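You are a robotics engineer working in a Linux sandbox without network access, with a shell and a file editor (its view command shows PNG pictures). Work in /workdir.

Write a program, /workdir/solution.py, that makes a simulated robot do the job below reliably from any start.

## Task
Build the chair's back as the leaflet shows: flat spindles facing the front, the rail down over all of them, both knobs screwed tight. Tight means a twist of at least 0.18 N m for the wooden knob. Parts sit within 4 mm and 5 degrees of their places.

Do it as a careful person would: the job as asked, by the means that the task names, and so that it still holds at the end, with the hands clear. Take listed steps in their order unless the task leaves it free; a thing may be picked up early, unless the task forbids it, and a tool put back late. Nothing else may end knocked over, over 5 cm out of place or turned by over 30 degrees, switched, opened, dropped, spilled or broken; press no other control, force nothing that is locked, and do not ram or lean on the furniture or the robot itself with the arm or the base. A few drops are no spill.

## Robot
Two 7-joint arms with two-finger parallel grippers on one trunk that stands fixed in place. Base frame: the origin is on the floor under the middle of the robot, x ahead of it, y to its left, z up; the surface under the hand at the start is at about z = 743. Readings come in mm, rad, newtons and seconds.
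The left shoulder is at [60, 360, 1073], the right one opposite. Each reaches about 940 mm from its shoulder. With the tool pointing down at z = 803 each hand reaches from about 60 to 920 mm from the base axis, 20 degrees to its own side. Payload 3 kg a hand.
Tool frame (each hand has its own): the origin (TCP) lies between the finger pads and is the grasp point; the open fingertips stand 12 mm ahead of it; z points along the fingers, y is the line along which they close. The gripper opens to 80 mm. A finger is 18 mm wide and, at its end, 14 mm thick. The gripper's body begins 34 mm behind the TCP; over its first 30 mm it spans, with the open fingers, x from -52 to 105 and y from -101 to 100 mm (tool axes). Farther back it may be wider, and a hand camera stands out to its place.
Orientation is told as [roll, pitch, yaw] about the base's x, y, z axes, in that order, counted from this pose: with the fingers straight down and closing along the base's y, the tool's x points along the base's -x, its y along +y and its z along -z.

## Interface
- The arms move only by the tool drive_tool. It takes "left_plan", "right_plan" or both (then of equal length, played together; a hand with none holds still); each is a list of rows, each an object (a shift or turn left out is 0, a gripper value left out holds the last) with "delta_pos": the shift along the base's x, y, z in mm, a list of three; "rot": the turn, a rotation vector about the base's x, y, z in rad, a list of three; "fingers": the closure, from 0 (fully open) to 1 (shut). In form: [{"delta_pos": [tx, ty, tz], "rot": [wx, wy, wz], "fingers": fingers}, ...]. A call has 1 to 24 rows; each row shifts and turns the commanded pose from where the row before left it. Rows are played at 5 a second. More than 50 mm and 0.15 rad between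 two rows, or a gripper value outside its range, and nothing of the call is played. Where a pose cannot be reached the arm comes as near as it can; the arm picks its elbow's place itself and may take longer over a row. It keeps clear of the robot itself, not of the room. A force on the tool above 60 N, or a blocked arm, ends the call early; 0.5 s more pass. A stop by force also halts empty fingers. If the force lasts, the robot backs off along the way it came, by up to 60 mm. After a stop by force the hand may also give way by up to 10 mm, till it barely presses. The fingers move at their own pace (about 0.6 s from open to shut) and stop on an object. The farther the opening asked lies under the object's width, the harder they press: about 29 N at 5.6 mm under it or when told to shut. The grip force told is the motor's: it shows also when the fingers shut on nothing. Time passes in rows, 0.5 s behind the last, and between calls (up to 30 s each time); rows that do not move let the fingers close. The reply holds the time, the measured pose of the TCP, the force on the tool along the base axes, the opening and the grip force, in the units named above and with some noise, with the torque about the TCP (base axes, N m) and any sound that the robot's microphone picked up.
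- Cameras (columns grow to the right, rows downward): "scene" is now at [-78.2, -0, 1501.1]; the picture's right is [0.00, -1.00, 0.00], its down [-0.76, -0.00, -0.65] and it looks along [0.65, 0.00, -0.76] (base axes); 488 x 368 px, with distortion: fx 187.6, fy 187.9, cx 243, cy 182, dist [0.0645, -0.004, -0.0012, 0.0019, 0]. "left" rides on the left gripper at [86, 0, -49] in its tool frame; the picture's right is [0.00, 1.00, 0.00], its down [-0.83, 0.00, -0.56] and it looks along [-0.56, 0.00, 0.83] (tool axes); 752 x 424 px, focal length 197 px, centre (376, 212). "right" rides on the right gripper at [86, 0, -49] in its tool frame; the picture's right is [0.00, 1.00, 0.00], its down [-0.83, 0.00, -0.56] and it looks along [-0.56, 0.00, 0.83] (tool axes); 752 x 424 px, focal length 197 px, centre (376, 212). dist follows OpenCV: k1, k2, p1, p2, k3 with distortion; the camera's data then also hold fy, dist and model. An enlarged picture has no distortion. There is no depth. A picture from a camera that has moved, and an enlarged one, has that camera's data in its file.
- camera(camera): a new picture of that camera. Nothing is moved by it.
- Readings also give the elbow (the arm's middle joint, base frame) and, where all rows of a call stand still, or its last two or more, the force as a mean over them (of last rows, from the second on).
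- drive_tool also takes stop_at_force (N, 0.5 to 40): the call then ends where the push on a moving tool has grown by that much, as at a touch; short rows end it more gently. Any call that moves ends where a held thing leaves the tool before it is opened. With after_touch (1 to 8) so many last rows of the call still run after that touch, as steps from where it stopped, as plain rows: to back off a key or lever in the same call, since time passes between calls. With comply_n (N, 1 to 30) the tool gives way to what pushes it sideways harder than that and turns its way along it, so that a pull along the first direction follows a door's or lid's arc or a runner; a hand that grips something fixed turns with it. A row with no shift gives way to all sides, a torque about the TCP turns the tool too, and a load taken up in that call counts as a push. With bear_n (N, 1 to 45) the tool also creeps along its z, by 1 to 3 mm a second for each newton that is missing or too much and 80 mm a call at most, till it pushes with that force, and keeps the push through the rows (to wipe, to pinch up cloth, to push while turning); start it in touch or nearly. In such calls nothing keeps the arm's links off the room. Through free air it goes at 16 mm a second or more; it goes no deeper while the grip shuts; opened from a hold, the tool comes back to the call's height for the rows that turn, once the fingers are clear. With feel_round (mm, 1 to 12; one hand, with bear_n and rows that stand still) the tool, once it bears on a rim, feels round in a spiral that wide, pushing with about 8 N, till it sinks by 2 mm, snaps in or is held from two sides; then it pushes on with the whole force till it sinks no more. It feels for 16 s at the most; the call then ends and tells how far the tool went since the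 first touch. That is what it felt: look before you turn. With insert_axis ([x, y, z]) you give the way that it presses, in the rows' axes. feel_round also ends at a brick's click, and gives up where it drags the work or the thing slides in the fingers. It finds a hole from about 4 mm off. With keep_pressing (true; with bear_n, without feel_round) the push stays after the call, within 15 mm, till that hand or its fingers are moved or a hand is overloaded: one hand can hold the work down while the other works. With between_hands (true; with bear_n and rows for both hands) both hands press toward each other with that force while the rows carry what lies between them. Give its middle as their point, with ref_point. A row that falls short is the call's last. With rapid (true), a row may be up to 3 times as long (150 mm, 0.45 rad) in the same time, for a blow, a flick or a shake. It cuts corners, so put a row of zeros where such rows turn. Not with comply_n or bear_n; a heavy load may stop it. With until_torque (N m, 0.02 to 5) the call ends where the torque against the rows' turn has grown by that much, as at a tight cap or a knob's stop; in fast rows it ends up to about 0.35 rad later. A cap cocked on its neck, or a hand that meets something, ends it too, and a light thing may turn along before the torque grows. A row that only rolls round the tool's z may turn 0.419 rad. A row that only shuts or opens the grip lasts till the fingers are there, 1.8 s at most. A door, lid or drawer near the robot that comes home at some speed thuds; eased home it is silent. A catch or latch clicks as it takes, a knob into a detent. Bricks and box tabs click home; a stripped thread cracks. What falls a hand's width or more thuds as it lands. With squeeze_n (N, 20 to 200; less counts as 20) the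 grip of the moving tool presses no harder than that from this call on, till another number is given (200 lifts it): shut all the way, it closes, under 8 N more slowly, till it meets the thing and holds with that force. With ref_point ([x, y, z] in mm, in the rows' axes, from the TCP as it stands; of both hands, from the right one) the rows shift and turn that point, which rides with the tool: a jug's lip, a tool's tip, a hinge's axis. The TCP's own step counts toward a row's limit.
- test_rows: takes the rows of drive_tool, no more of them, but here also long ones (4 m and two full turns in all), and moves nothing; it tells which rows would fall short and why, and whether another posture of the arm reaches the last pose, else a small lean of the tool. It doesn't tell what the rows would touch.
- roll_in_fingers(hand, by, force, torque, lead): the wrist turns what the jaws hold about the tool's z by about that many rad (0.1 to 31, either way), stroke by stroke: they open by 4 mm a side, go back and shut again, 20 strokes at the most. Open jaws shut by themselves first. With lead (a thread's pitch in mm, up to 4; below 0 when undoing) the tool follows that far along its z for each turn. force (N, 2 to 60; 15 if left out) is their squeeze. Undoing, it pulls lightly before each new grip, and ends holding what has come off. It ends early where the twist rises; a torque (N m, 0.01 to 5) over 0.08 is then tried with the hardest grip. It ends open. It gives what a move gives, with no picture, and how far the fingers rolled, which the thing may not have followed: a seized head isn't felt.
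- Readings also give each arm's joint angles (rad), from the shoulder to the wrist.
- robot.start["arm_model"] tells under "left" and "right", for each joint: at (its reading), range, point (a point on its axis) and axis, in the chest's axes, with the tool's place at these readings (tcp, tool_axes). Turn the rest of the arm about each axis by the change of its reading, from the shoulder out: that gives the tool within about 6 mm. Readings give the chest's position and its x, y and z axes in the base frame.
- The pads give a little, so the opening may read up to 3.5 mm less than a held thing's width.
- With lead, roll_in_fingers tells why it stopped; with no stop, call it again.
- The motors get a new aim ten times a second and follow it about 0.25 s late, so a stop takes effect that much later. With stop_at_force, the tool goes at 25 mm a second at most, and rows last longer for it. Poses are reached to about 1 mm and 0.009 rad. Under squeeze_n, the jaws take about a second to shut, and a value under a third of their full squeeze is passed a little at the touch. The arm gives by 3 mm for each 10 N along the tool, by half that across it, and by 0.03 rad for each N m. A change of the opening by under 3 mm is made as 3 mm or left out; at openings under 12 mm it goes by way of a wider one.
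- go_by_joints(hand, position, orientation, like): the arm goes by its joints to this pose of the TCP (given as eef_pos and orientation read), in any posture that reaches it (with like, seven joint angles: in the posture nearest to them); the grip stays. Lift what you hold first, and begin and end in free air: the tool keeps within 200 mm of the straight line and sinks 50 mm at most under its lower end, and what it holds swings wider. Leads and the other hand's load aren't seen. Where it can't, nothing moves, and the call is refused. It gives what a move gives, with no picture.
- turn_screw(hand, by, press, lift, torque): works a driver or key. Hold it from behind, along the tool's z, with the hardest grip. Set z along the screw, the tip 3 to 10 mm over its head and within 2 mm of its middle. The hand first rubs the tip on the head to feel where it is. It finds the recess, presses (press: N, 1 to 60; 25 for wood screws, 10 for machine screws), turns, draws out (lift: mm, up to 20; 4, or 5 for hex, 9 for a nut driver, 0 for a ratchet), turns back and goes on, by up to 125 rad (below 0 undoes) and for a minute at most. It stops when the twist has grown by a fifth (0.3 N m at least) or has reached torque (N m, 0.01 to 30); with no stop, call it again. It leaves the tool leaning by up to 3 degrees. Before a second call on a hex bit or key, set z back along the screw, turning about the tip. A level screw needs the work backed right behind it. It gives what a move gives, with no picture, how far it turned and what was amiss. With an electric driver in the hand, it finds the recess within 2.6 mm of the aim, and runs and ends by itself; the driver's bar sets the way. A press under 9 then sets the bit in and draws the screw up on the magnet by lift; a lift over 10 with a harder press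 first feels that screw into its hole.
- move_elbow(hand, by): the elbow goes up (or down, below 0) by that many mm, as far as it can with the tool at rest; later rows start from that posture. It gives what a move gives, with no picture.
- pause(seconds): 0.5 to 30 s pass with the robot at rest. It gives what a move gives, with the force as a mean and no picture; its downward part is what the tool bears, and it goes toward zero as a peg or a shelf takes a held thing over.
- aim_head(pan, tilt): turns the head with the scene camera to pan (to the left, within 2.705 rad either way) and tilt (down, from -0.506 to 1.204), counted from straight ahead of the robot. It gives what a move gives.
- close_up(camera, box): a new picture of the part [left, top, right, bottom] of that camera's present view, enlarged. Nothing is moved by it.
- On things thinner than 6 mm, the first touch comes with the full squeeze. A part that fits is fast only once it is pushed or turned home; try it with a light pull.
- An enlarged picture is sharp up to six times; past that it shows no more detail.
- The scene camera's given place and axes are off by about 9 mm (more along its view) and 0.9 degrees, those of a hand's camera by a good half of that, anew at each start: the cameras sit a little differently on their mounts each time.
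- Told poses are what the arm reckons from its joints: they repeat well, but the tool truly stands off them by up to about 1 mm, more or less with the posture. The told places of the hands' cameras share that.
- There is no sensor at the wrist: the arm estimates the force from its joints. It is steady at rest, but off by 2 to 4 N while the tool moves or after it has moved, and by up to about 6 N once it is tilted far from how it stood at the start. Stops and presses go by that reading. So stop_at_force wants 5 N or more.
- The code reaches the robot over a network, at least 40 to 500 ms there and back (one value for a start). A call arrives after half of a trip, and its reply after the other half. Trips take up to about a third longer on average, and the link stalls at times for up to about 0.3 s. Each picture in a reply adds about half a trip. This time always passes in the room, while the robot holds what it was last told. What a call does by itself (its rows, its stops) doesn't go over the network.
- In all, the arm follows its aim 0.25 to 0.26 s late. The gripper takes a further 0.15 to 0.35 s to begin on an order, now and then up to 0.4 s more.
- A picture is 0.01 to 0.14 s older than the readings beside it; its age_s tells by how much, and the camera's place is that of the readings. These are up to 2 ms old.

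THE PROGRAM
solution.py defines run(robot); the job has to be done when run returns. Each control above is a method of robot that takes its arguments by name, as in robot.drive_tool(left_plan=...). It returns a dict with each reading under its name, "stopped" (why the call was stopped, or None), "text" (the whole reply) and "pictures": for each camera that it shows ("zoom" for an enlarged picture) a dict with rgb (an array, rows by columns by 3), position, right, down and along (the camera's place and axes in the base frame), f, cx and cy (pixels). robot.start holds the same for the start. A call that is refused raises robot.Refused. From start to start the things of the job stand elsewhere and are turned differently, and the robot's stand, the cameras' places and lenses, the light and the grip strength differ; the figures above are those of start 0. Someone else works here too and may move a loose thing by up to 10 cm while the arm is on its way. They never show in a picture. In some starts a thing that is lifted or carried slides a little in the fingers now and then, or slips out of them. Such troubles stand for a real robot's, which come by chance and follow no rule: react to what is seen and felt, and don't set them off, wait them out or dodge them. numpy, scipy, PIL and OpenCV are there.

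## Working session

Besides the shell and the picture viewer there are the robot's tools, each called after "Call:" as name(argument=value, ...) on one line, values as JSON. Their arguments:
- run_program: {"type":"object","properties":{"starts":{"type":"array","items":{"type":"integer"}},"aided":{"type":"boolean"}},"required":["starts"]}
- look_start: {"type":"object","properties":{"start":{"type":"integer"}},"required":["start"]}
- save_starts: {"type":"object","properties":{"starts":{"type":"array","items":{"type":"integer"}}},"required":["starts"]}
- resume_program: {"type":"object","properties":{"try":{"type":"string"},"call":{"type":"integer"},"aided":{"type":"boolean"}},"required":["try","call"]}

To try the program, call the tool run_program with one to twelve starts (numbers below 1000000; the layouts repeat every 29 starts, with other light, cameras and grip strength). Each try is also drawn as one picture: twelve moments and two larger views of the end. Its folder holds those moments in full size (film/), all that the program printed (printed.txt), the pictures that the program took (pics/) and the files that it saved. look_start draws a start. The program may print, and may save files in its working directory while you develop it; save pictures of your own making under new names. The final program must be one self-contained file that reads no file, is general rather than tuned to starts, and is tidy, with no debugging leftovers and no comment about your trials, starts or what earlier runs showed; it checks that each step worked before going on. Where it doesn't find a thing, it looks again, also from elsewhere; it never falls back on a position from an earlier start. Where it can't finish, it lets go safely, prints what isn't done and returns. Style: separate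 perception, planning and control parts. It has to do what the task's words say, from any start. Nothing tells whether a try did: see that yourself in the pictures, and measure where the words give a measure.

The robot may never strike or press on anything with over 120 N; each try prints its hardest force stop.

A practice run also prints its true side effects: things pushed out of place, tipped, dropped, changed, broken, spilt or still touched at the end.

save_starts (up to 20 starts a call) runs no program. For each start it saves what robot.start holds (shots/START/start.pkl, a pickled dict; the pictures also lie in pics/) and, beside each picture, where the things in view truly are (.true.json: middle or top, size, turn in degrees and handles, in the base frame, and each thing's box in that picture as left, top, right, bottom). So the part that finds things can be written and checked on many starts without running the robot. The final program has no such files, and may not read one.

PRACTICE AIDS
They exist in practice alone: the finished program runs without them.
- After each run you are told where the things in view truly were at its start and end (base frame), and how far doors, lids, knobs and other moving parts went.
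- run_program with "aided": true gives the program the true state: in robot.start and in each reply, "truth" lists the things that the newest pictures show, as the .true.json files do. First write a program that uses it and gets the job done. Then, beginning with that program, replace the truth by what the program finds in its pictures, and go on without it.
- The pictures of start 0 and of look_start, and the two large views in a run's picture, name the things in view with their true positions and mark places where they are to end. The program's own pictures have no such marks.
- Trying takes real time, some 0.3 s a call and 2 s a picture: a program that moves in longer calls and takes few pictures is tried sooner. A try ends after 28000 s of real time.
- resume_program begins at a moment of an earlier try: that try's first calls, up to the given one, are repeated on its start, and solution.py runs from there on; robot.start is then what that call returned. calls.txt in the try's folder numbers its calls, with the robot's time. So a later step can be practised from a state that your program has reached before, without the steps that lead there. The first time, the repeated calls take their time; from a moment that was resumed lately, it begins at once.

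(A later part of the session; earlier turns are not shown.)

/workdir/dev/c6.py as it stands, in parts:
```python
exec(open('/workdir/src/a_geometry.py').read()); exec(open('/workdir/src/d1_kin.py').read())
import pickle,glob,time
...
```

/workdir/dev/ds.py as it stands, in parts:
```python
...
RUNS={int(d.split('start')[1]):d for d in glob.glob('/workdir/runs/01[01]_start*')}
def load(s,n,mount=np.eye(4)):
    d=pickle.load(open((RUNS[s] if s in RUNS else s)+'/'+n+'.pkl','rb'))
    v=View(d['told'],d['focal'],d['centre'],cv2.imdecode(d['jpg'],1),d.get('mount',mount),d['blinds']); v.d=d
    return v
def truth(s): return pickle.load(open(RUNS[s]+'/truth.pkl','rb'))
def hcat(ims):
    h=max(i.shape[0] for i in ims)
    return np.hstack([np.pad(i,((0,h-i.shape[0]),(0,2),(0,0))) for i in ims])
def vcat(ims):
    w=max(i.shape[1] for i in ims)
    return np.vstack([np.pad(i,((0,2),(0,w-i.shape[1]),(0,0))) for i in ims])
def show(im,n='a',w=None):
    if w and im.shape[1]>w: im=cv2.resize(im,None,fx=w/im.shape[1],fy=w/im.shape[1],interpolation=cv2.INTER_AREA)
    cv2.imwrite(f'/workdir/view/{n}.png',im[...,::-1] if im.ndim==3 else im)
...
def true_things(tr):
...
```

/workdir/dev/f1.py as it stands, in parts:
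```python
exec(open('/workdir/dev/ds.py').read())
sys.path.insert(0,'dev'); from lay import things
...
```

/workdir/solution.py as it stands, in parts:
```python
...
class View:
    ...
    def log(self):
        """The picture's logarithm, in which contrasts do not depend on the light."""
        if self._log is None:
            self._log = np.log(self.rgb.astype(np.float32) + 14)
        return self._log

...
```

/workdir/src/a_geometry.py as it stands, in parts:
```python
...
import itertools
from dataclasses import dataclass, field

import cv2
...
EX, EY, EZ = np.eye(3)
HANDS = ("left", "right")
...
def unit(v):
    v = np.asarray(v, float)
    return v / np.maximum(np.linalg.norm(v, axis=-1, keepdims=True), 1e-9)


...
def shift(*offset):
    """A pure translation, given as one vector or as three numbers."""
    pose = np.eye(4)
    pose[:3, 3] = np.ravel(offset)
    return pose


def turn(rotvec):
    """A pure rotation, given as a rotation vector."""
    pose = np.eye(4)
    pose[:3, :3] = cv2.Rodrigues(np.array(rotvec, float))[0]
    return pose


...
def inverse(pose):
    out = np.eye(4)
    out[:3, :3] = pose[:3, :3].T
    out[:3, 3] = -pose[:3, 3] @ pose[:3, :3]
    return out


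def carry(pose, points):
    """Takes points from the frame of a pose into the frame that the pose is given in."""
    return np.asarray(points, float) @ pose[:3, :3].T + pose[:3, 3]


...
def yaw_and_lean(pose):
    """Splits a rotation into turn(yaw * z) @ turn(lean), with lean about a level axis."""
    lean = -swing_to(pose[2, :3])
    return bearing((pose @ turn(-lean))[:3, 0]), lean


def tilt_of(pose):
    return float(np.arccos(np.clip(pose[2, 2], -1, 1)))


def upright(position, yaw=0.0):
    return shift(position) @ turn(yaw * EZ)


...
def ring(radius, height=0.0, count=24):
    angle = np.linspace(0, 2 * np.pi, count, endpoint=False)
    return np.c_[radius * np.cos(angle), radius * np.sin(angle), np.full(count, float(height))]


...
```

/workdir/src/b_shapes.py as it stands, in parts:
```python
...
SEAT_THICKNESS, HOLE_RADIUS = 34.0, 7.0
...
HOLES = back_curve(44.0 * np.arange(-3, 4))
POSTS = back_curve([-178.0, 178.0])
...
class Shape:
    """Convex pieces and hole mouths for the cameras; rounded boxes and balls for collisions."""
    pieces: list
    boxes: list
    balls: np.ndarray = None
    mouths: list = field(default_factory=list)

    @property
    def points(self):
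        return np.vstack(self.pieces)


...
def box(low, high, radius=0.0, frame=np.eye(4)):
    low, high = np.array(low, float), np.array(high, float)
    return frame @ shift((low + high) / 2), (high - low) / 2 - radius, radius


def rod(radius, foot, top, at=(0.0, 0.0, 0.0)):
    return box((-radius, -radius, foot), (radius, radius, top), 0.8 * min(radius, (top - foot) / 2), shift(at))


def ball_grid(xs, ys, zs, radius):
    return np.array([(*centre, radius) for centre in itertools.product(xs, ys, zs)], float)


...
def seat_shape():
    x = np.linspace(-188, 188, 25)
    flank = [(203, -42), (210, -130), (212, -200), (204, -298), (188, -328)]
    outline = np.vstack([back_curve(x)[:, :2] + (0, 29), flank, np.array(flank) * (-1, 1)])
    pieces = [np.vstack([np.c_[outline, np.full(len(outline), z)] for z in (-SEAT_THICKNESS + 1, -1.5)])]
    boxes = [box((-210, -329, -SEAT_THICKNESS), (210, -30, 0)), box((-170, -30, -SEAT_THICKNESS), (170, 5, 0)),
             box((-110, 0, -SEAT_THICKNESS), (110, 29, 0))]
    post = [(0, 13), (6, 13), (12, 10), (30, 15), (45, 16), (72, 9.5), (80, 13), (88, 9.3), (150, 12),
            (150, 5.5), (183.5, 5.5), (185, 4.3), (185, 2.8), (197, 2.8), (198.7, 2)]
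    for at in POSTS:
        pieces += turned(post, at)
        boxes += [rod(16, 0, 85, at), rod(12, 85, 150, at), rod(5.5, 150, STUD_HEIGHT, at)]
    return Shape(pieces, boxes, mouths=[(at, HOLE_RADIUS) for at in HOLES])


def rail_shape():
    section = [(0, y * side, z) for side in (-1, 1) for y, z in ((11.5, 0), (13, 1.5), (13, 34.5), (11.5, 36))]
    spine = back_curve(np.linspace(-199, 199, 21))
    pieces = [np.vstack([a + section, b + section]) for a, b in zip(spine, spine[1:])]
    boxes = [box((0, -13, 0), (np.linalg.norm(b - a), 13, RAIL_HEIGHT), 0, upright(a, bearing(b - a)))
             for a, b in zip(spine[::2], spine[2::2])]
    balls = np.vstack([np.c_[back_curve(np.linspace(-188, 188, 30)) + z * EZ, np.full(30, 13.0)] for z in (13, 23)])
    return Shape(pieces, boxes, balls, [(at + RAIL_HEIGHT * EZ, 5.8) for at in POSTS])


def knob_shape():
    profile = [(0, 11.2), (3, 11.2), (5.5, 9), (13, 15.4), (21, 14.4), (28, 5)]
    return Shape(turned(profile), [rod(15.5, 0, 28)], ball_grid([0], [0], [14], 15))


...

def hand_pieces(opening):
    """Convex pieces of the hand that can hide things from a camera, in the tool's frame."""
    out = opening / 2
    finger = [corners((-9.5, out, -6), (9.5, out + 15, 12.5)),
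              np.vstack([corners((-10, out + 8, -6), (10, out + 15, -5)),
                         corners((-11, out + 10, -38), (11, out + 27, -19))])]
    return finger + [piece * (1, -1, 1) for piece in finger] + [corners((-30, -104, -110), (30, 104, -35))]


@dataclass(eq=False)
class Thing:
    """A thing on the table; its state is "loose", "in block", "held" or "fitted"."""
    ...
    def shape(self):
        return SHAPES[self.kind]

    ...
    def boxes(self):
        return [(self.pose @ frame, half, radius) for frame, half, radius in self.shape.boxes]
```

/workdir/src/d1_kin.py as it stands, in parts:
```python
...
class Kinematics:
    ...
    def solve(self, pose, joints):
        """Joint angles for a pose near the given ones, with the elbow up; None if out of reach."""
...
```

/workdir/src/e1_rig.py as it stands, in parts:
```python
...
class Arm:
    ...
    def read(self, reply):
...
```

View /workdir/view/a.png

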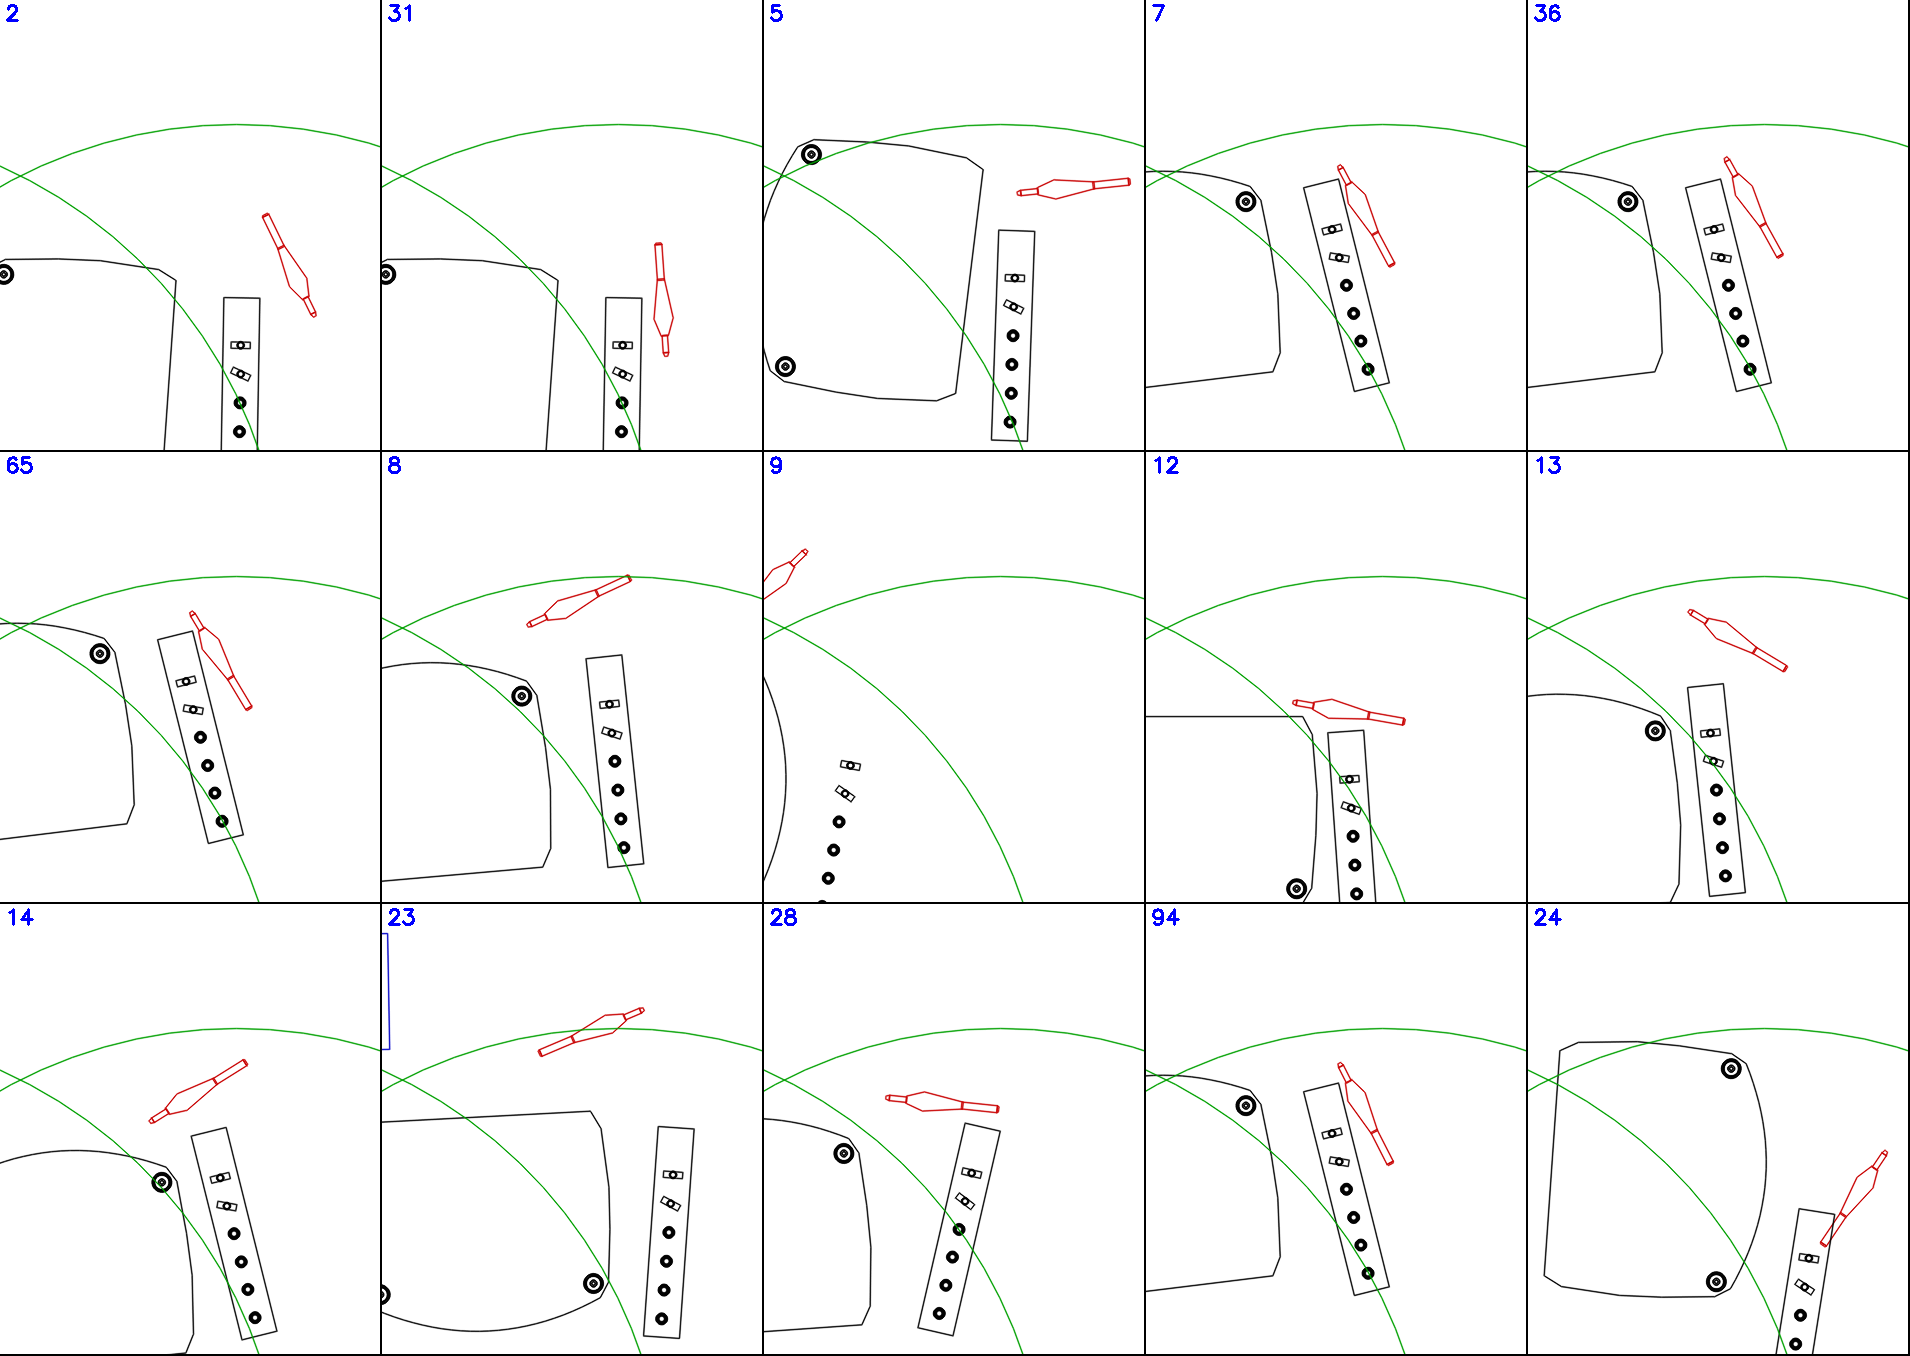

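```bash
cd /workdir && python3 - <<'EOF'
import re
p='src/b_shapes.py'; s=open(p).read()
a=s.index('def hand_pieces'); b=s.index('@dataclass(eq=False)')
s=s[:a]+'''def hand_boxes(opening):
    """The parts of the hand that can hide things from a camera, in the tool's frame."""
    out = opening / 2
    finger = [((-9.5, out - 0.5, -7), (9.5, out + 15, 13)), ((-11, out + 7, -38), (11, out + 27, -7))]
    return [box(low, high, 0, turn(angle * EZ)) for low, high in finger for angle in (0, np.pi)] + [
        box((-31, -104, -110), (31, 104, -35))]


'''+s[b:]
s=s.replace('''def rod(''','''def moved_boxes(pose, boxes):
    return [(pose @ frame, half, radius) for frame, half, radius in boxes]


def rod(''')
s=s.replace("return [(self.pose @ frame, half, radius) for frame, half, radius in self.shape.boxes]","return moved_boxes(self.pose, self.shape.boxes)")
open(p,'w').write(s)
EOF
cat > src/c1_view.py <<'EOF'
# ======================================================================================
# Perception
# ======================================================================================


class View:
    """A picture with the camera that took it. `mount` corrects the camera's told pose;
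    `blinds` are boxes around the parts of the robot that may be in the way."""

    def __init__(self, camera, told, focal, centre, rgb, mount=np.eye(4), blinds=()):
        self.camera, self.told, self.focal, self.rgb = camera, told, focal, rgb
        self.centre = np.asarray(centre, float)
        self.pose = told @ mount
        self.blinds = list(blinds)

    @property
    def eye(self):
        return self.pose[:3, 3]

    @cached_property
    def tones(self):
        """Lightness, warmth and redness as logarithms, in which contrasts do not depend on the light."""
        red, green, blue = cv2.split(np.log(cv2.GaussianBlur(self.rgb.astype(np.float32), (0, 0), 0.7) + 14))
        return cv2.merge([(red + green) / 2, red - blue, 1.5 * (red - green)])

    def depth(self, points):
        return (np.asarray(points) - self.eye) @ self.pose[:3, 2]

    def project(self, points):
        local = (np.asarray(points, float) - self.eye) @ self.pose[:3, :3]
        return self.centre + self.focal * local[..., :2] / np.maximum(local[..., 2:], 5.0)

    def contains(self, pixels, border=2.0):
        size = np.array(self.rgb.shape[1::-1])
        return np.all((pixels >= border) & (pixels <= size - 1 - border), -1)

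    def sees(self, points, boxes=()):
        """Which points are in the picture, with neither the robot nor one of the boxes before them."""
        seen = self.contains(self.project(points), 4.0) & (self.depth(points) > 15)
        boxes = self.blinds + list(boxes)
        if boxes and seen.any():
            frames = np.array([inverse(frame) for frame, _, _ in boxes])
            halves = np.array([half + radius for _, half, radius in boxes])
            eyes = frames[:, :3, :3] @ self.eye + frames[:, :3, 3]
            rays = np.einsum("kij,nj->nki", frames[:, :3, :3], points[seen] - self.eye) + 1e-9
            middle, width = -eyes / rays, halves / np.abs(rays)
            enter, leave = (middle - width).max(-1), (middle + width).min(-1)
            seen[seen] = ~np.any((enter < leave) & (enter > 0) & (enter < 0.995), 1)
        return seen

    def cover(self, solids):
        """The mask of the pixels that convex solids, given by their corners, take up."""
        mask = np.zeros(self.rgb.shape[:2], np.uint8)
        for solid in solids:
            if self.depth(solid).max() > 5:
                hull = cv2.convexHull(np.rint(np.clip(self.project(solid), -2e4, 2e4) * 16).astype(np.int32))
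                cv2.fillConvexPoly(mask, hull, 1, shift=4)
        return mask


def read_at(image, pixels):
    pixels = pixels.astype(np.float32)
    return cv2.remap(image, pixels[..., 0], pixels[..., 1], cv2.INTER_LINEAR, borderMode=cv2.BORDER_REPLICATE)


def told_pose(picture):
    pose = shift(picture["position"])
    axes = np.stack([picture["right"], picture["down"], picture["along"]], 1)
    pose[:3, :3] = Rotation.from_matrix(axes).as_matrix()
    return pose


def stitch(pictures):
    """Joins enlarged pictures from one camera pose: the focal length, the centre and the picture."""
    focal = pictures[0]["f"]
    scales = [focal / picture["f"] for picture in pictures]
    centres = np.array([(picture["cx"] - 0.5, picture["cy"] - 0.5) for picture in pictures]) * np.c_[scales]
    if len(pictures) == 1:
        return focal, centres[0], pictures[0]["rgb"]
    centre = centres.max(0)
    size = tuple(int(n) for n in centre - centres.min(0) + pictures[0]["rgb"].shape[1::-1])
    total, weight = np.zeros((*size[::-1], 3), np.float32), np.zeros((*size[::-1], 1), np.float32)
    for picture, scale, own in zip(pictures, scales, centres):
        placing = np.c_[scale * np.eye(2), centre - own]
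        tile = cv2.warpAffine(picture["rgb"].astype(np.float32), placing, size)
        share = cv2.warpAffine(np.ones(picture["rgb"].shape[:2], np.float32), placing, size)[..., None]
        if (share * weight).sum() > 100:
            tile *= (total * share).sum((0, 1)) / np.maximum((tile * weight).sum((0, 1)), 1.0)
        total, weight = total + tile, weight + share
    return focal, centre, total / np.maximum(weight, 1e-3)


EOF
cat > src/c2_fit.py <<'EOF'
@dataclass
class Outline:
    """Points where a thing's edge should show in a view, with the edge's normals in the picture."""
    view: View
    points: np.ndarray
    normals: np.ndarray

    def edges(self, reach, count):
        """Offsets along the normals (pixels), and how clearly an edge of the right slant shows there (0 to 1)."""
        step = (np.zeros(len(self.points)) + reach)[:, None] / count
        offsets = step * np.arange(-count, count + 1)
        normals, width = self.normals[:, None], np.maximum(0.6 * step, 1.0)[..., None]
        line = self.view.project(self.points)[:, None] + offsets[..., None] * normals
        a, b, c, d = (read_at(self.view.tones, line + width * (out * normals + along * normals[..., ::-1] * (1, -1)))
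                      for out in (1, -1) for along in (1, -1))
        contrast = np.maximum(np.linalg.norm(a + b - c - d, axis=-1) - 0.8 * np.linalg.norm(a - b + c - d, axis=-1), 0)
        return offsets, contrast / (contrast + 0.2) * self.view.contains(line)

    def nearest_edges(self, reach):
        """The offset and the clarity of the likeliest edge within `reach` pixels of each point."""
        offsets, clarity = self.edges(reach, 20)
        best = np.argmax(clarity * np.exp(-np.linspace(-1, 1, 41) ** 2)
                         * (clarity >= ndimage.maximum_filter1d(clarity, 5, mode="constant", cval=1.0)), 1)
        rows = np.arange(len(best))
        near = np.clip(best[:, None] + np.arange(-3, 4), 0, 40)
        weight = np.maximum(clarity[rows[:, None], near] - 0.85 * clarity[rows, best][:, None], 1e-6)
        return (offsets[rows[:, None], near] * weight).sum(1) / weight.sum(1), clarity[rows, best] * (best > 0)

    def tolerance(self):
        """How many pixels a found edge may be off a well fitted outline."""
        return 0.7 + 0.3 * self.view.focal / self.view.depth(self.points)

    def rates(self, motions):
        """How far each point goes along its normal under each of some small motions."""
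        pixels = self.view.project(self.points)
        return np.stack([((self.view.project(carry(motion, self.points)) - pixels) * self.normals).sum(1)
                         for motion in motions], 1)


def along_hull(view, solid, spacing):
    """Evenly spaced points on the border of a convex solid's picture, with their outward normals."""
    order = cv2.convexHull(view.project(solid).astype(np.float32), returnPoints=False).ravel()
    loop = solid[np.r_[order, order[0]]]
    sides, depths = np.diff(view.project(loop), axis=0), view.depth(loop)
    marks = np.r_[0, np.cumsum(np.linalg.norm(sides, axis=1) * np.sqrt(depths[1:] * depths[:-1]) / view.focal)]
    at = np.arange(spacing / 2, marks[-1], spacing)
    side = np.searchsorted(marks, at) - 1
    share = ((at - marks[side]) / np.diff(marks)[side])[:, None]
    return loop[side] * (1 - share) + loop[side + 1] * share, unit(sides[side, ::-1] * (1, -1))


def outline_of(thing, view, others=()):
    """The visible silhouette and hole mouths of a thing; None if next to nothing of it is in view."""
    pieces = [piece for piece in thing.pieces() if view.depth(piece).min() > 8]
    parts = [along_hull(view, piece, max(thing.shape.grain, np.ptp(piece, axis=0).max() / 50)) for piece in pieces]
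    if parts:
        points, normals = map(np.vstack, zip(*parts))
        outside = read_at(view.cover(thing.pieces()), (view.project(points) + 1.8 * normals)[None])[0] == 0
        parts = [(points[outside], normals[outside])]
    for centre, radius in thing.shape.mouths:
        mouth = carry(thing.pose, centre + ring(radius))
        if view.depth(mouth).min() > 8 and unit(view.eye - mouth[0]) @ thing.pose[:3, 2] > 0.25:
            parts.append(along_hull(view, mouth, 1.3))
    if not parts:
        return None
    points, normals = map(np.vstack, zip(*parts))
    seen = view.sees(points, [part for other in others if other is not thing for part in other.boxes()])
    return Outline(view, points[seen], normals[seen]) if seen.sum() >= 8 else None


@dataclass
class Play:
    """How far a pose may be off: typical shifts along, and turns about, the axes of a frame."""
    frame: np.ndarray
    shifts: tuple
    turns: tuple

    def motion(self, amounts):
        return self.frame @ shift(amounts[:3] * self.shifts) @ turn(amounts[3:] * self.turns) @ inverse(self.frame)

    def rates(self, outlines, amounts):
        back = inverse(self.motion(amounts))
        motions = [self.motion(amounts + 0.01 * one) @ back for one in np.eye(6)]
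        return 100 * np.vstack([outline.rates(motions) for outline in outlines])


@dataclass
class Fit:
    """A fitted thing, the share of its outline that the pictures bear out, and how many points that is."""
    thing: Thing
    match: float = 0.0
    count: int = 0


def best_guess(outlines, rates, amounts, spread, rng):
    """Tries many changes of the amounts, ever more finely; gives the one that puts most points on edges."""
    steps = 40
    reach = 2.4 * spread * np.linalg.norm(rates, axis=1) + 4
    parts = np.split(reach, np.cumsum([len(outline.points) for outline in outlines])[:-1])
    clarity = np.vstack([outline.edges(part, steps)[1] for outline, part in zip(outlines, parts)])
    some = rng.permutation(len(reach))[:350]
    clarity = np.pad(clarity[some], ((0, 0), (1, 1))).astype(np.float32)
    slopes = (rates * steps / reach[:, None])[some].T.astype(np.float32)
    starts = np.arange(len(some)) * clarity.shape[1]
    leaders = np.zeros((1, 6))
    for width, blur, keep in ((1.0, 3.0, 60), (0.35, 2.0, 30), (0.16, 1.2, 12), (0.08, 0.8, 4), (0.04, 0.7, 1)):
        tries = np.vstack([leaders, leaders[rng.integers(len(leaders), size=900)]
                           + spread * width * rng.normal(size=(900, 6))])
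        soft = ndimage.gaussian_filter1d(ndimage.maximum_filter1d(clarity, 2 * int(blur) + 1), blur, mode="constant")
        bins = np.clip(tries.astype(np.float32) @ slopes + (steps + 1.5), 0, 2 * steps + 2).astype(np.intp)
        score = soft.take(bins + starts).mean(1) - 0.003 * ((amounts + tries) ** 2).sum(1)
        leaders = tries[np.argsort(-score)[:keep]]
    return leaders[0]


def fit(thing, views, play, others=()):
    """Moves a thing within its play until its outline lies on the edges in the views."""
    rng = np.random.default_rng(0)
    others = [other for other in others if other is not thing]
    free = np.r_[play.shifts, play.turns] > 0
    amounts = np.zeros(6)
    for spread in (1.0, 0.25, 0.0, 0.0):
        moved = replace(thing, pose=play.motion(amounts) @ thing.pose)
        outlines = [outline for outline in (outline_of(moved, view, others) for view in views) if outline]
        if not outlines:
            return Fit(thing)
        rates = play.rates(outlines, amounts)
        tolerance = np.concatenate([outline.tolerance() for outline in outlines])
        if spread > 0:
            if spread * np.percentile(np.linalg.norm(rates, axis=1) / tolerance, 90) > 1:
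                amounts = amounts + free * best_guess(outlines, rates, amounts, spread, rng)
            continue
        found = [outline.nearest_edges(3.5 * outline.tolerance()) for outline in outlines]
        offsets, clarity = map(np.concatenate, zip(*found))
        offsets, rates, change = offsets / tolerance, rates / tolerance[:, None], np.zeros(6)
        for _ in range(6):
            weight = clarity / (1 + 2 * (offsets - rates @ change) ** 2) ** 2
            change = np.linalg.solve((rates.T * weight) @ rates + np.eye(6), (rates.T * weight) @ offsets - amounts)
        amounts = amounts + change
    borne_out = np.clip(clarity / 0.15 - 1, 0, 1) * (np.abs(offsets - rates @ change) < 1.3)
    return Fit(replace(thing, pose=play.motion(amounts) @ thing.pose), borne_out.sum() / (len(borne_out) + 6),
               len(borne_out))


def calibrate(seat, views, fits):
    """The cameras' mounts and the seat's pose that best explain how the seat was fitted in each view."""
    cameras = sorted({view.camera for view in views})
    sightings = []
    for view, own in zip(views, fits):
        outline = outline_of(own.thing, view)
        offsets, clarity = outline.nearest_edges(3.5 * outline.tolerance())
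        good = (clarity > 0.25) & (np.abs(offsets) < 1.5 * outline.tolerance())
        pixels = view.project(outline.points) + offsets[:, None] * outline.normals
        sightings.append((carry(inverse(own.thing.pose), outline.points[good]), pixels[good],
                          (outline.normals / outline.tolerance()[:, None])[good]))
    spreads = np.r_[30, 30, 30, 0.2, np.tile([6, 6, 6, 0.015, 0.015, 0.015], len(cameras))]

    def unpack(amounts):
        values = amounts * spreads
        mounts = {camera: shift(own[:3]) @ turn(own[3:]) for camera, own in zip(cameras, values[4:].reshape(-1, 6))}
        for view in views:
            view.pose = view.told @ mounts[view.camera]
        return mounts, seat.pose @ upright(values[:3], values[3])

    def errors(amounts):
        pose = unpack(amounts)[1]
        return np.concatenate([((view.project(carry(pose, points)) - pixels) * normals).sum(1)
                               for view, (points, pixels, normals) in zip(views, sightings)] + [amounts])

    rough = least_squares(errors, np.zeros(len(spreads)), ftol=1e-3)
    final = least_squares(errors, rough.x, loss="soft_l1", ftol=1e-5)
    return (*unpack(final.x), float(np.sqrt(np.mean(final.fun ** 2))))


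EOF
python3 - <<'EOF'
p='/workdir/src/a_geometry.py'; s=open(p).read()
s=s.replace("from dataclasses import dataclass, field\n","from dataclasses import dataclass, field, replace\nfrom functools import cached_property\n")
open(p,'w').write(s)
p='/workdir/src/b_shapes.py'; s=open(p).read()
s=s.replace('''    """Convex pieces and hole mouths for the cameras; rounded boxes and balls for collisions."""''','''    """Convex pieces and hole mouths, traced every `grain` mm, for the cameras; boxes and balls for collisions."""''')
s=s.replace("    mouths: list = field(default_factory=list)\n","    mouths: list = field(default_factory=list)\n    grain: float = 2.0\n")
s=s.replace("mouths=[(at, HOLE_RADIUS) for at in HOLES])","mouths=[(at, HOLE_RADIUS) for at in HOLES], grain=3.5)")
s=s.replace("5.8) for at in POSTS])","5.8) for at in POSTS], 4.0)").replace("ball_grid([0], [0], [14], 15))","ball_grid([0], [0], [14], 15), grain=1.0)")
open(p,'w').write(s)
p='/workdir/dev/ds.py'; s=open(p).read()
s=s.replace("v=View(d['told'],d['focal'],d['centre'],cv2.imdecode(d['jpg'],1),d.get('mount',mount),d['blinds']); v.d=d",
"""cam=d.get('camera') or ('scene' if 'scene' in n else 'left' if ('left' in n or n[:4] in('rail','knob')) else 'right')
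    bl=d['blinds']
    if 'camera' not in d:
        F=d['told']@turn(-0.596*EX); F[:3,3]=0
        bl=[box(carry(inverse(F),p).min(0),carry(inverse(F),p).max(0),0,F) for p in bl]
    v=View(cam,d['told'],d['focal'],d['centre'],cv2.imdecode(d['jpg'],1),mount[cam] if isinstance(mount,dict) else d.get('mount',mount),bl); v.d=d""")
s+='''
def draw(v,things,others=(),sc=1):
    im=np.ascontiguousarray(np.clip(v.rgb,0,255).astype(np.uint8))
    if sc!=1: im=cv2.resize(im,None,fx=sc,fy=sc,interpolation=cv2.INTER_CUBIC if sc>1 else cv2.INTER_AREA)
    for t in things:
        o=outline_of(t,v,others)
        if not o: continue
        off,cl=o.nearest_edges(3.5*o.tolerance()); ok=(cl>.22)&(abs(off)<1.3*o.tolerance())
        for p,k in zip((v.project(o.points)+.5)*sc-.5,ok): cv2.circle(im,tuple(int(x*16) for x in p),14,(0,255,0) if k else (255,0,255),-1,cv2.LINE_AA,4)
    return im if v.camera=='scene' else np.ascontiguousarray(im[::-1,::-1])
def boxfit(im,w,h):
    k=min(w/im.shape[1],h/im.shape[0]); return cv2.resize(im,None,fx=k,fy=k,interpolation=cv2.INTER_AREA)
def sheet(ims,cols,n='a'): show(vcat([hcat(ims[i:i+cols]) for i in range(0,len(ims),cols)]),n)
def pp(T): return np.r_[T[:3,3],np.degrees(yaw_and_lean(T)[0]),np.degrees(tilt_of(T))]
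'''
open(p,'w').write(s)
EOF
cat > dev/p1.py <<'EOF'
exec(open('/workdir/dev/ds.py').read())
v=load(36,'c_left1'); print((v.told@turn(-0.596*EX))[:3,:3],(v.told@turn(0.596*EX))[:3,:3])
cal={}
for s in sorted(RUNS):
    th,_=true_things(truth(s)); seat=[t for t in th if t.kind=='seat'][0]
    names=['s_scene','s_left','s_right']+[f'c_{h}{i}' for h in HANDS for i in range(6)]
    vs=[load(s,n) for n in names]; t0=time.time()
    fs=[fit(seat,[v],Play(seat.pose,(9,9,7),(.012,.012,.02))) for v in vs]; t1=time.time()
    ok=[i for i,f in enumerate(fs) if f.match>.4]
    m,P,rms=calibrate(seat,[vs[i] for i in ok],[fs[i] for i in ok]); cal[s]=(m,P)
    print(s,np.array([f.match for f in fs]),round(rms,2),pp(inverse(seat.pose)@P)[:4],round(t1-t0,1),round(time.time()-t1,1))
    if s==36: sheet([boxfit(draw(v,[Thing('seat',P)]),640,360) for v in vs[:9]],3)
pickle.dump(cal,open('dev/cal.pkl','wb'))
EOF
python3 dev/p1.py
```

```text
[[-0.07  0.37  0.93]
 [ 1.    0.03  0.07]
 [ 0.    0.93 -0.37]] [[-0.07  1.    0.  ]
 [ 1.    0.07  0.  ]
 [ 0.    0.   -1.  ]]
9 [0.79 0.84 0.73 0.95 0.96 0.92 0.92 0.94 0.97 0.91 0.78 0.81 0.69 0.89 0.83] 0.7 [ 1.32  1.29  0.75 -0.18] 0.8 0.2
15 [0.87 0.79 0.61 0.85 0.82 0.86 0.86 0.94 0.82 0.82 0.89 0.91 0.59 0.78 0.86] 0.83 [ 1.79  1.91  1.43 -0.3 ] 0.7 0.2
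24 [0.85 0.87 0.83 0.89 0.92 0.89 0.91 0.93 0.93 0.93 0.96 0.97 0.87 0.95 0.87] 0.61 [-1.66  1.48  1.56  0.5 ] 0.7 0.2
30 [0.87 0.82 0.86 0.89 0.78 0.83 0.93 0.96 0.9  0.9  0.85 0.92 0.74 0.96 0.89] 0.68 [ 0.1   2.52 -0.79 -0.03] 0.7 0.2
31 [0.86 0.92 0.69 0.89 0.92 0.92 0.9  0.89 0.89 0.93 0.9  0.94 0.76 0.91 0.96] 0.72 [-0.1   1.84  2.13 -0.11] 0.7 0.2
36 [0.82 0.78 0.78 0.9  0.83 0.87 0.7  0.93 0.86 0.84 0.88 0.85 0.84 0.94 0.86] 0.86 [-1.04  1.01  0.39  0.51] 0.7 0.2
41 [0.9  0.78 0.6  0.82 0.85 0.71 0.83 0.71 0.87 0.5  0.87 0.61 0.8  0.57 0.64] 0.77 [ 0.89  0.75  1.63 -0.33] 0.7 0.2
45 [0.94 0.88 0.8  0.94 0.91 0.82 0.91 0.88 0.82 0.92 0.9  0.91 0.88 0.85 0.97] 0.73 [ 1.22  0.47  1.09 -0.39] 0.7 0.2
48 [0.77 0.86 0.84 0.89 0.89 0.9  0.85 0.92 0.92 0.94 0.96 0.79 0.94 0.91 0.91] 0.89 [-1.16  0.22  1.41  0.48] 0.7 0.2
52 [0.92 0.87 0.67 0.97 0.92 0.97 0.87 0.94 0.96 0.89 0.95 0.97 0.83 0.9  0.95] 0.8 [-0.5  -0.23  1.59  0.18] 0.7 0.2
62 [0.83 0.77 0.86 0.86 0.79 0.7  0.83 0.77 0.78 0.84 0.83 0.92 0.94 0.88 0.85] 0.74 [-0.49  0.81  2.99  0.5 ] 0.7 0.2
64 [0.84 0.87 0.77 0.83 0.96 0.88 0.92 0.85 0.94 0.93 0.96 0.97 0.83 0.96 0.93] 0.71 [-0.01  0.31  1.54 -0.14] 0.7 0.2
80 [0.86 0.85 0.77 0.92 0.96 0.84 0.9  0.8  0.88 0.83 0.95 0.81 0.9  0.8  0.95] 0.67 [-1.27  0.95  0.9   0.21] 0.7 0.2
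97 [0.86 0.86 0.74 0.89 0.97 0.81 0.91 0.9  0.96 0.96 0.97 0.82 0.8  0.93 0.89] 0.63 [-0.28  0.16  1.38 -0.18] 0.7 0.2
```

```bash
cd /workdir && sed -i "s/F=d\['told'\]@turn(-0.596\*EX)/F=d['told']@turn(0.596*EX)/" dev/ds.py && sed -i '2d' dev/p1.py && python3 dev/p1.py | cut -c1-3,80- | head -3; cat > dev/p2.py <<'EOF'
exec(open('/workdir/dev/ds.py').read())
cal=pickle.load(open('dev/cal.pkl','rb')); R=[]
for s,(m,P) in cal.items():
    for n in ['s_left','s_right','rail','sp0','sp1']+[f'c_{h}{i}' for h in HANDS for i in range(6)]:
        v=load(s,n,m); o=outline_of(Thing('seat',P),v)
        if not o: continue
        k=v.focal/v.depth(o.points); off,cl=o.nearest_edges(np.maximum(2.5*k,3)); g=cl>.3
        R.append(np.c_[carry(inverse(P),o.points),off/k,k,np.full(len(k),n[0]=='c')][g])
R=np.vstack(R); x,y,z,e,k,c=R.T
dp=np.hypot(abs(x)-178,y+41); dh=np.linalg.norm(R[:,None,:3]-HOLES,axis=2).min(1)
st=lambda g:'%.2f±%.2f'%(np.median(e[g]),1.5*np.median(abs(e[g]-np.median(e[g])))) if g.sum()>5 else '-'
print('mouth',[st((dh<8)&(c>0)&(abs(x-44*i)<10)) for i in range(-3,4)])
for i in range(7):
    g=(dh<8)&(c>0)&(abs(x-HOLES[i,0])<10)&(abs(e)<1); print(np.linalg.lstsq(np.c_[(R[g,:2]-HOLES[i,:2])/7,np.ones(g.sum())],e[g],rcond=None)[0],end='')
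print('\npost',[(a,st((dp<17)&(z>=a)&(z<a+6)&(dh>8)&(k>2))) for a in range(0,200,6)])
o=(z<-1)&(dh>8)
for nm,zz in (('top',z>-2),('bot',z<-32)):
    print(nm,'rear',[(a,st(o&zz&(y>-30)&(abs(x)>=a)&(abs(x)<a+40))) for a in range(0,200,40)])
    print(nm,'side',[(a,st(o&zz&(abs(x)>190)&(y<-a)&(y>-a-20))) for a in range(20,330,20)])
    print(nm,'front',[(a,st(o&zz&(y<-320)&(abs(x)>=a)&(abs(x)<a+40))) for a in range(0,200,40)])
EOF
python3 dev/p2.py
```

```text
9 [0.7 [ 1.32  1.29  0.75 -0.18] 0.7 0.2
15  0.84 [ 1.79  1.91  1.43 -0.31] 0.7 0.2
24  0.61 [-1.66  1.48  1.56  0.5 ] 0.7 0.2
mouth ['-0.13±0.40', '-0.15±0.41', '-0.15±0.41', '-0.24±0.40', '-0.21±0.44', '-0.14±0.40', '-0.14±0.41']
[ 0.03  0.05 -0.12][ 0.03  0.09 -0.15][ 0.01  0.11 -0.15][-0.02  0.07 -0.19][-0.01  0.11 -0.17][ 0.    0.07 -0.15][-0.02  0.04 -0.14]
post [(0, '-'), (6, '-'), (12, '-'), (18, '-1.63±0.47'), (24, '-0.82±0.37'), (30, '-0.26±0.56'), (36, '-0.50±0.85'), (42, '0.27±0.55'), (48, '0.62±0.21'), (54, '0.41±0.31'), (60, '0.26±0.44'), (66, '0.25±0.84'), (72, '-0.74±0.57'), (78, '-0.00±0.76'), (84, '-'), (90, '-0.54±0.24'), (96, '-0.62±0.34'), (102, '-0.51±0.23'), (108, '-0.51±0.20'), (114, '-0.51±0.23'), (120, '-0.51±0.35'), (126, '-0.49±0.30'), (132, '-0.48±0.34'), (138, '-0.37±0.31'), (144, '-0.22±0.23'), (150, '-0.25±0.37'), (156, '-0.14±0.31'), (162, '-0.14±0.23'), (168, '-0.20±0.20'), (174, '-0.13±0.19'), (180, '-0.15±0.34'), (186, '0.14±0.25'), (192, '0.05±0.41'), (198, '-0.50±0.35')]
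top rear [(0, '-0.75±0.37'), (40, '-0.63±0.37'), (80, '-0.75±0.38'), (120, '-0.79±0.42'), (160, '-0.75±0.56')]
top side [(20, '1.05±1.18'), (40, '1.63±0.85'), (60, '1.50±0.82'), (80, '0.81±0.65'), (100, '0.21±0.63'), (120, '-0.29±0.69'), (140, '-0.38±0.75'), (160, '-1.50±0.64'), (180, '-2.34±0.53'), (200, '-3.05±0.50'), (220, '-2.26±0.61'), (240, '-1.87±0.57'), (260, '-1.16±0.62'), (280, '-0.60±0.72'), (300, '0.13±0.67'), (320, '0.18±0.82')]
top front [(0, '-0.14±0.43'), (40, '-0.16±0.48'), (80, '-0.17±0.49'), (120, '-0.15±0.56'), (160, '-0.19±0.72')]
bot rear [(0, '-0.35±0.52'), (40, '-0.25±0.42'), (80, '-0.25±0.42'), (120, '-0.25±0.56'), (160, '-0.12±0.77')]
bot side [(20, '0.68±1.22'), (40, '0.40±1.79'), (60, '1.17±1.26'), (80, '1.15±0.88'), (100, '0.49±1.01'), (120, '0.13±0.77'), (140, '0.12±0.93'), (160, '-1.02±0.86'), (180, '-0.74±1.54'), (200, '-0.56±1.54'), (220, '-1.04±1.52'), (240, '-1.28±1.01'), (260, '-0.99±0.64'), (280, '-0.42±0.70'), (300, '0.38±0.97'), (320, '-0.11±1.35')]
bot front [(0, '0.03±0.83'), (40, '0.14±0.89'), (80, '0.15±0.78'), (120, '0.14±0.77'), (160, '-0.14±0.90')]
```

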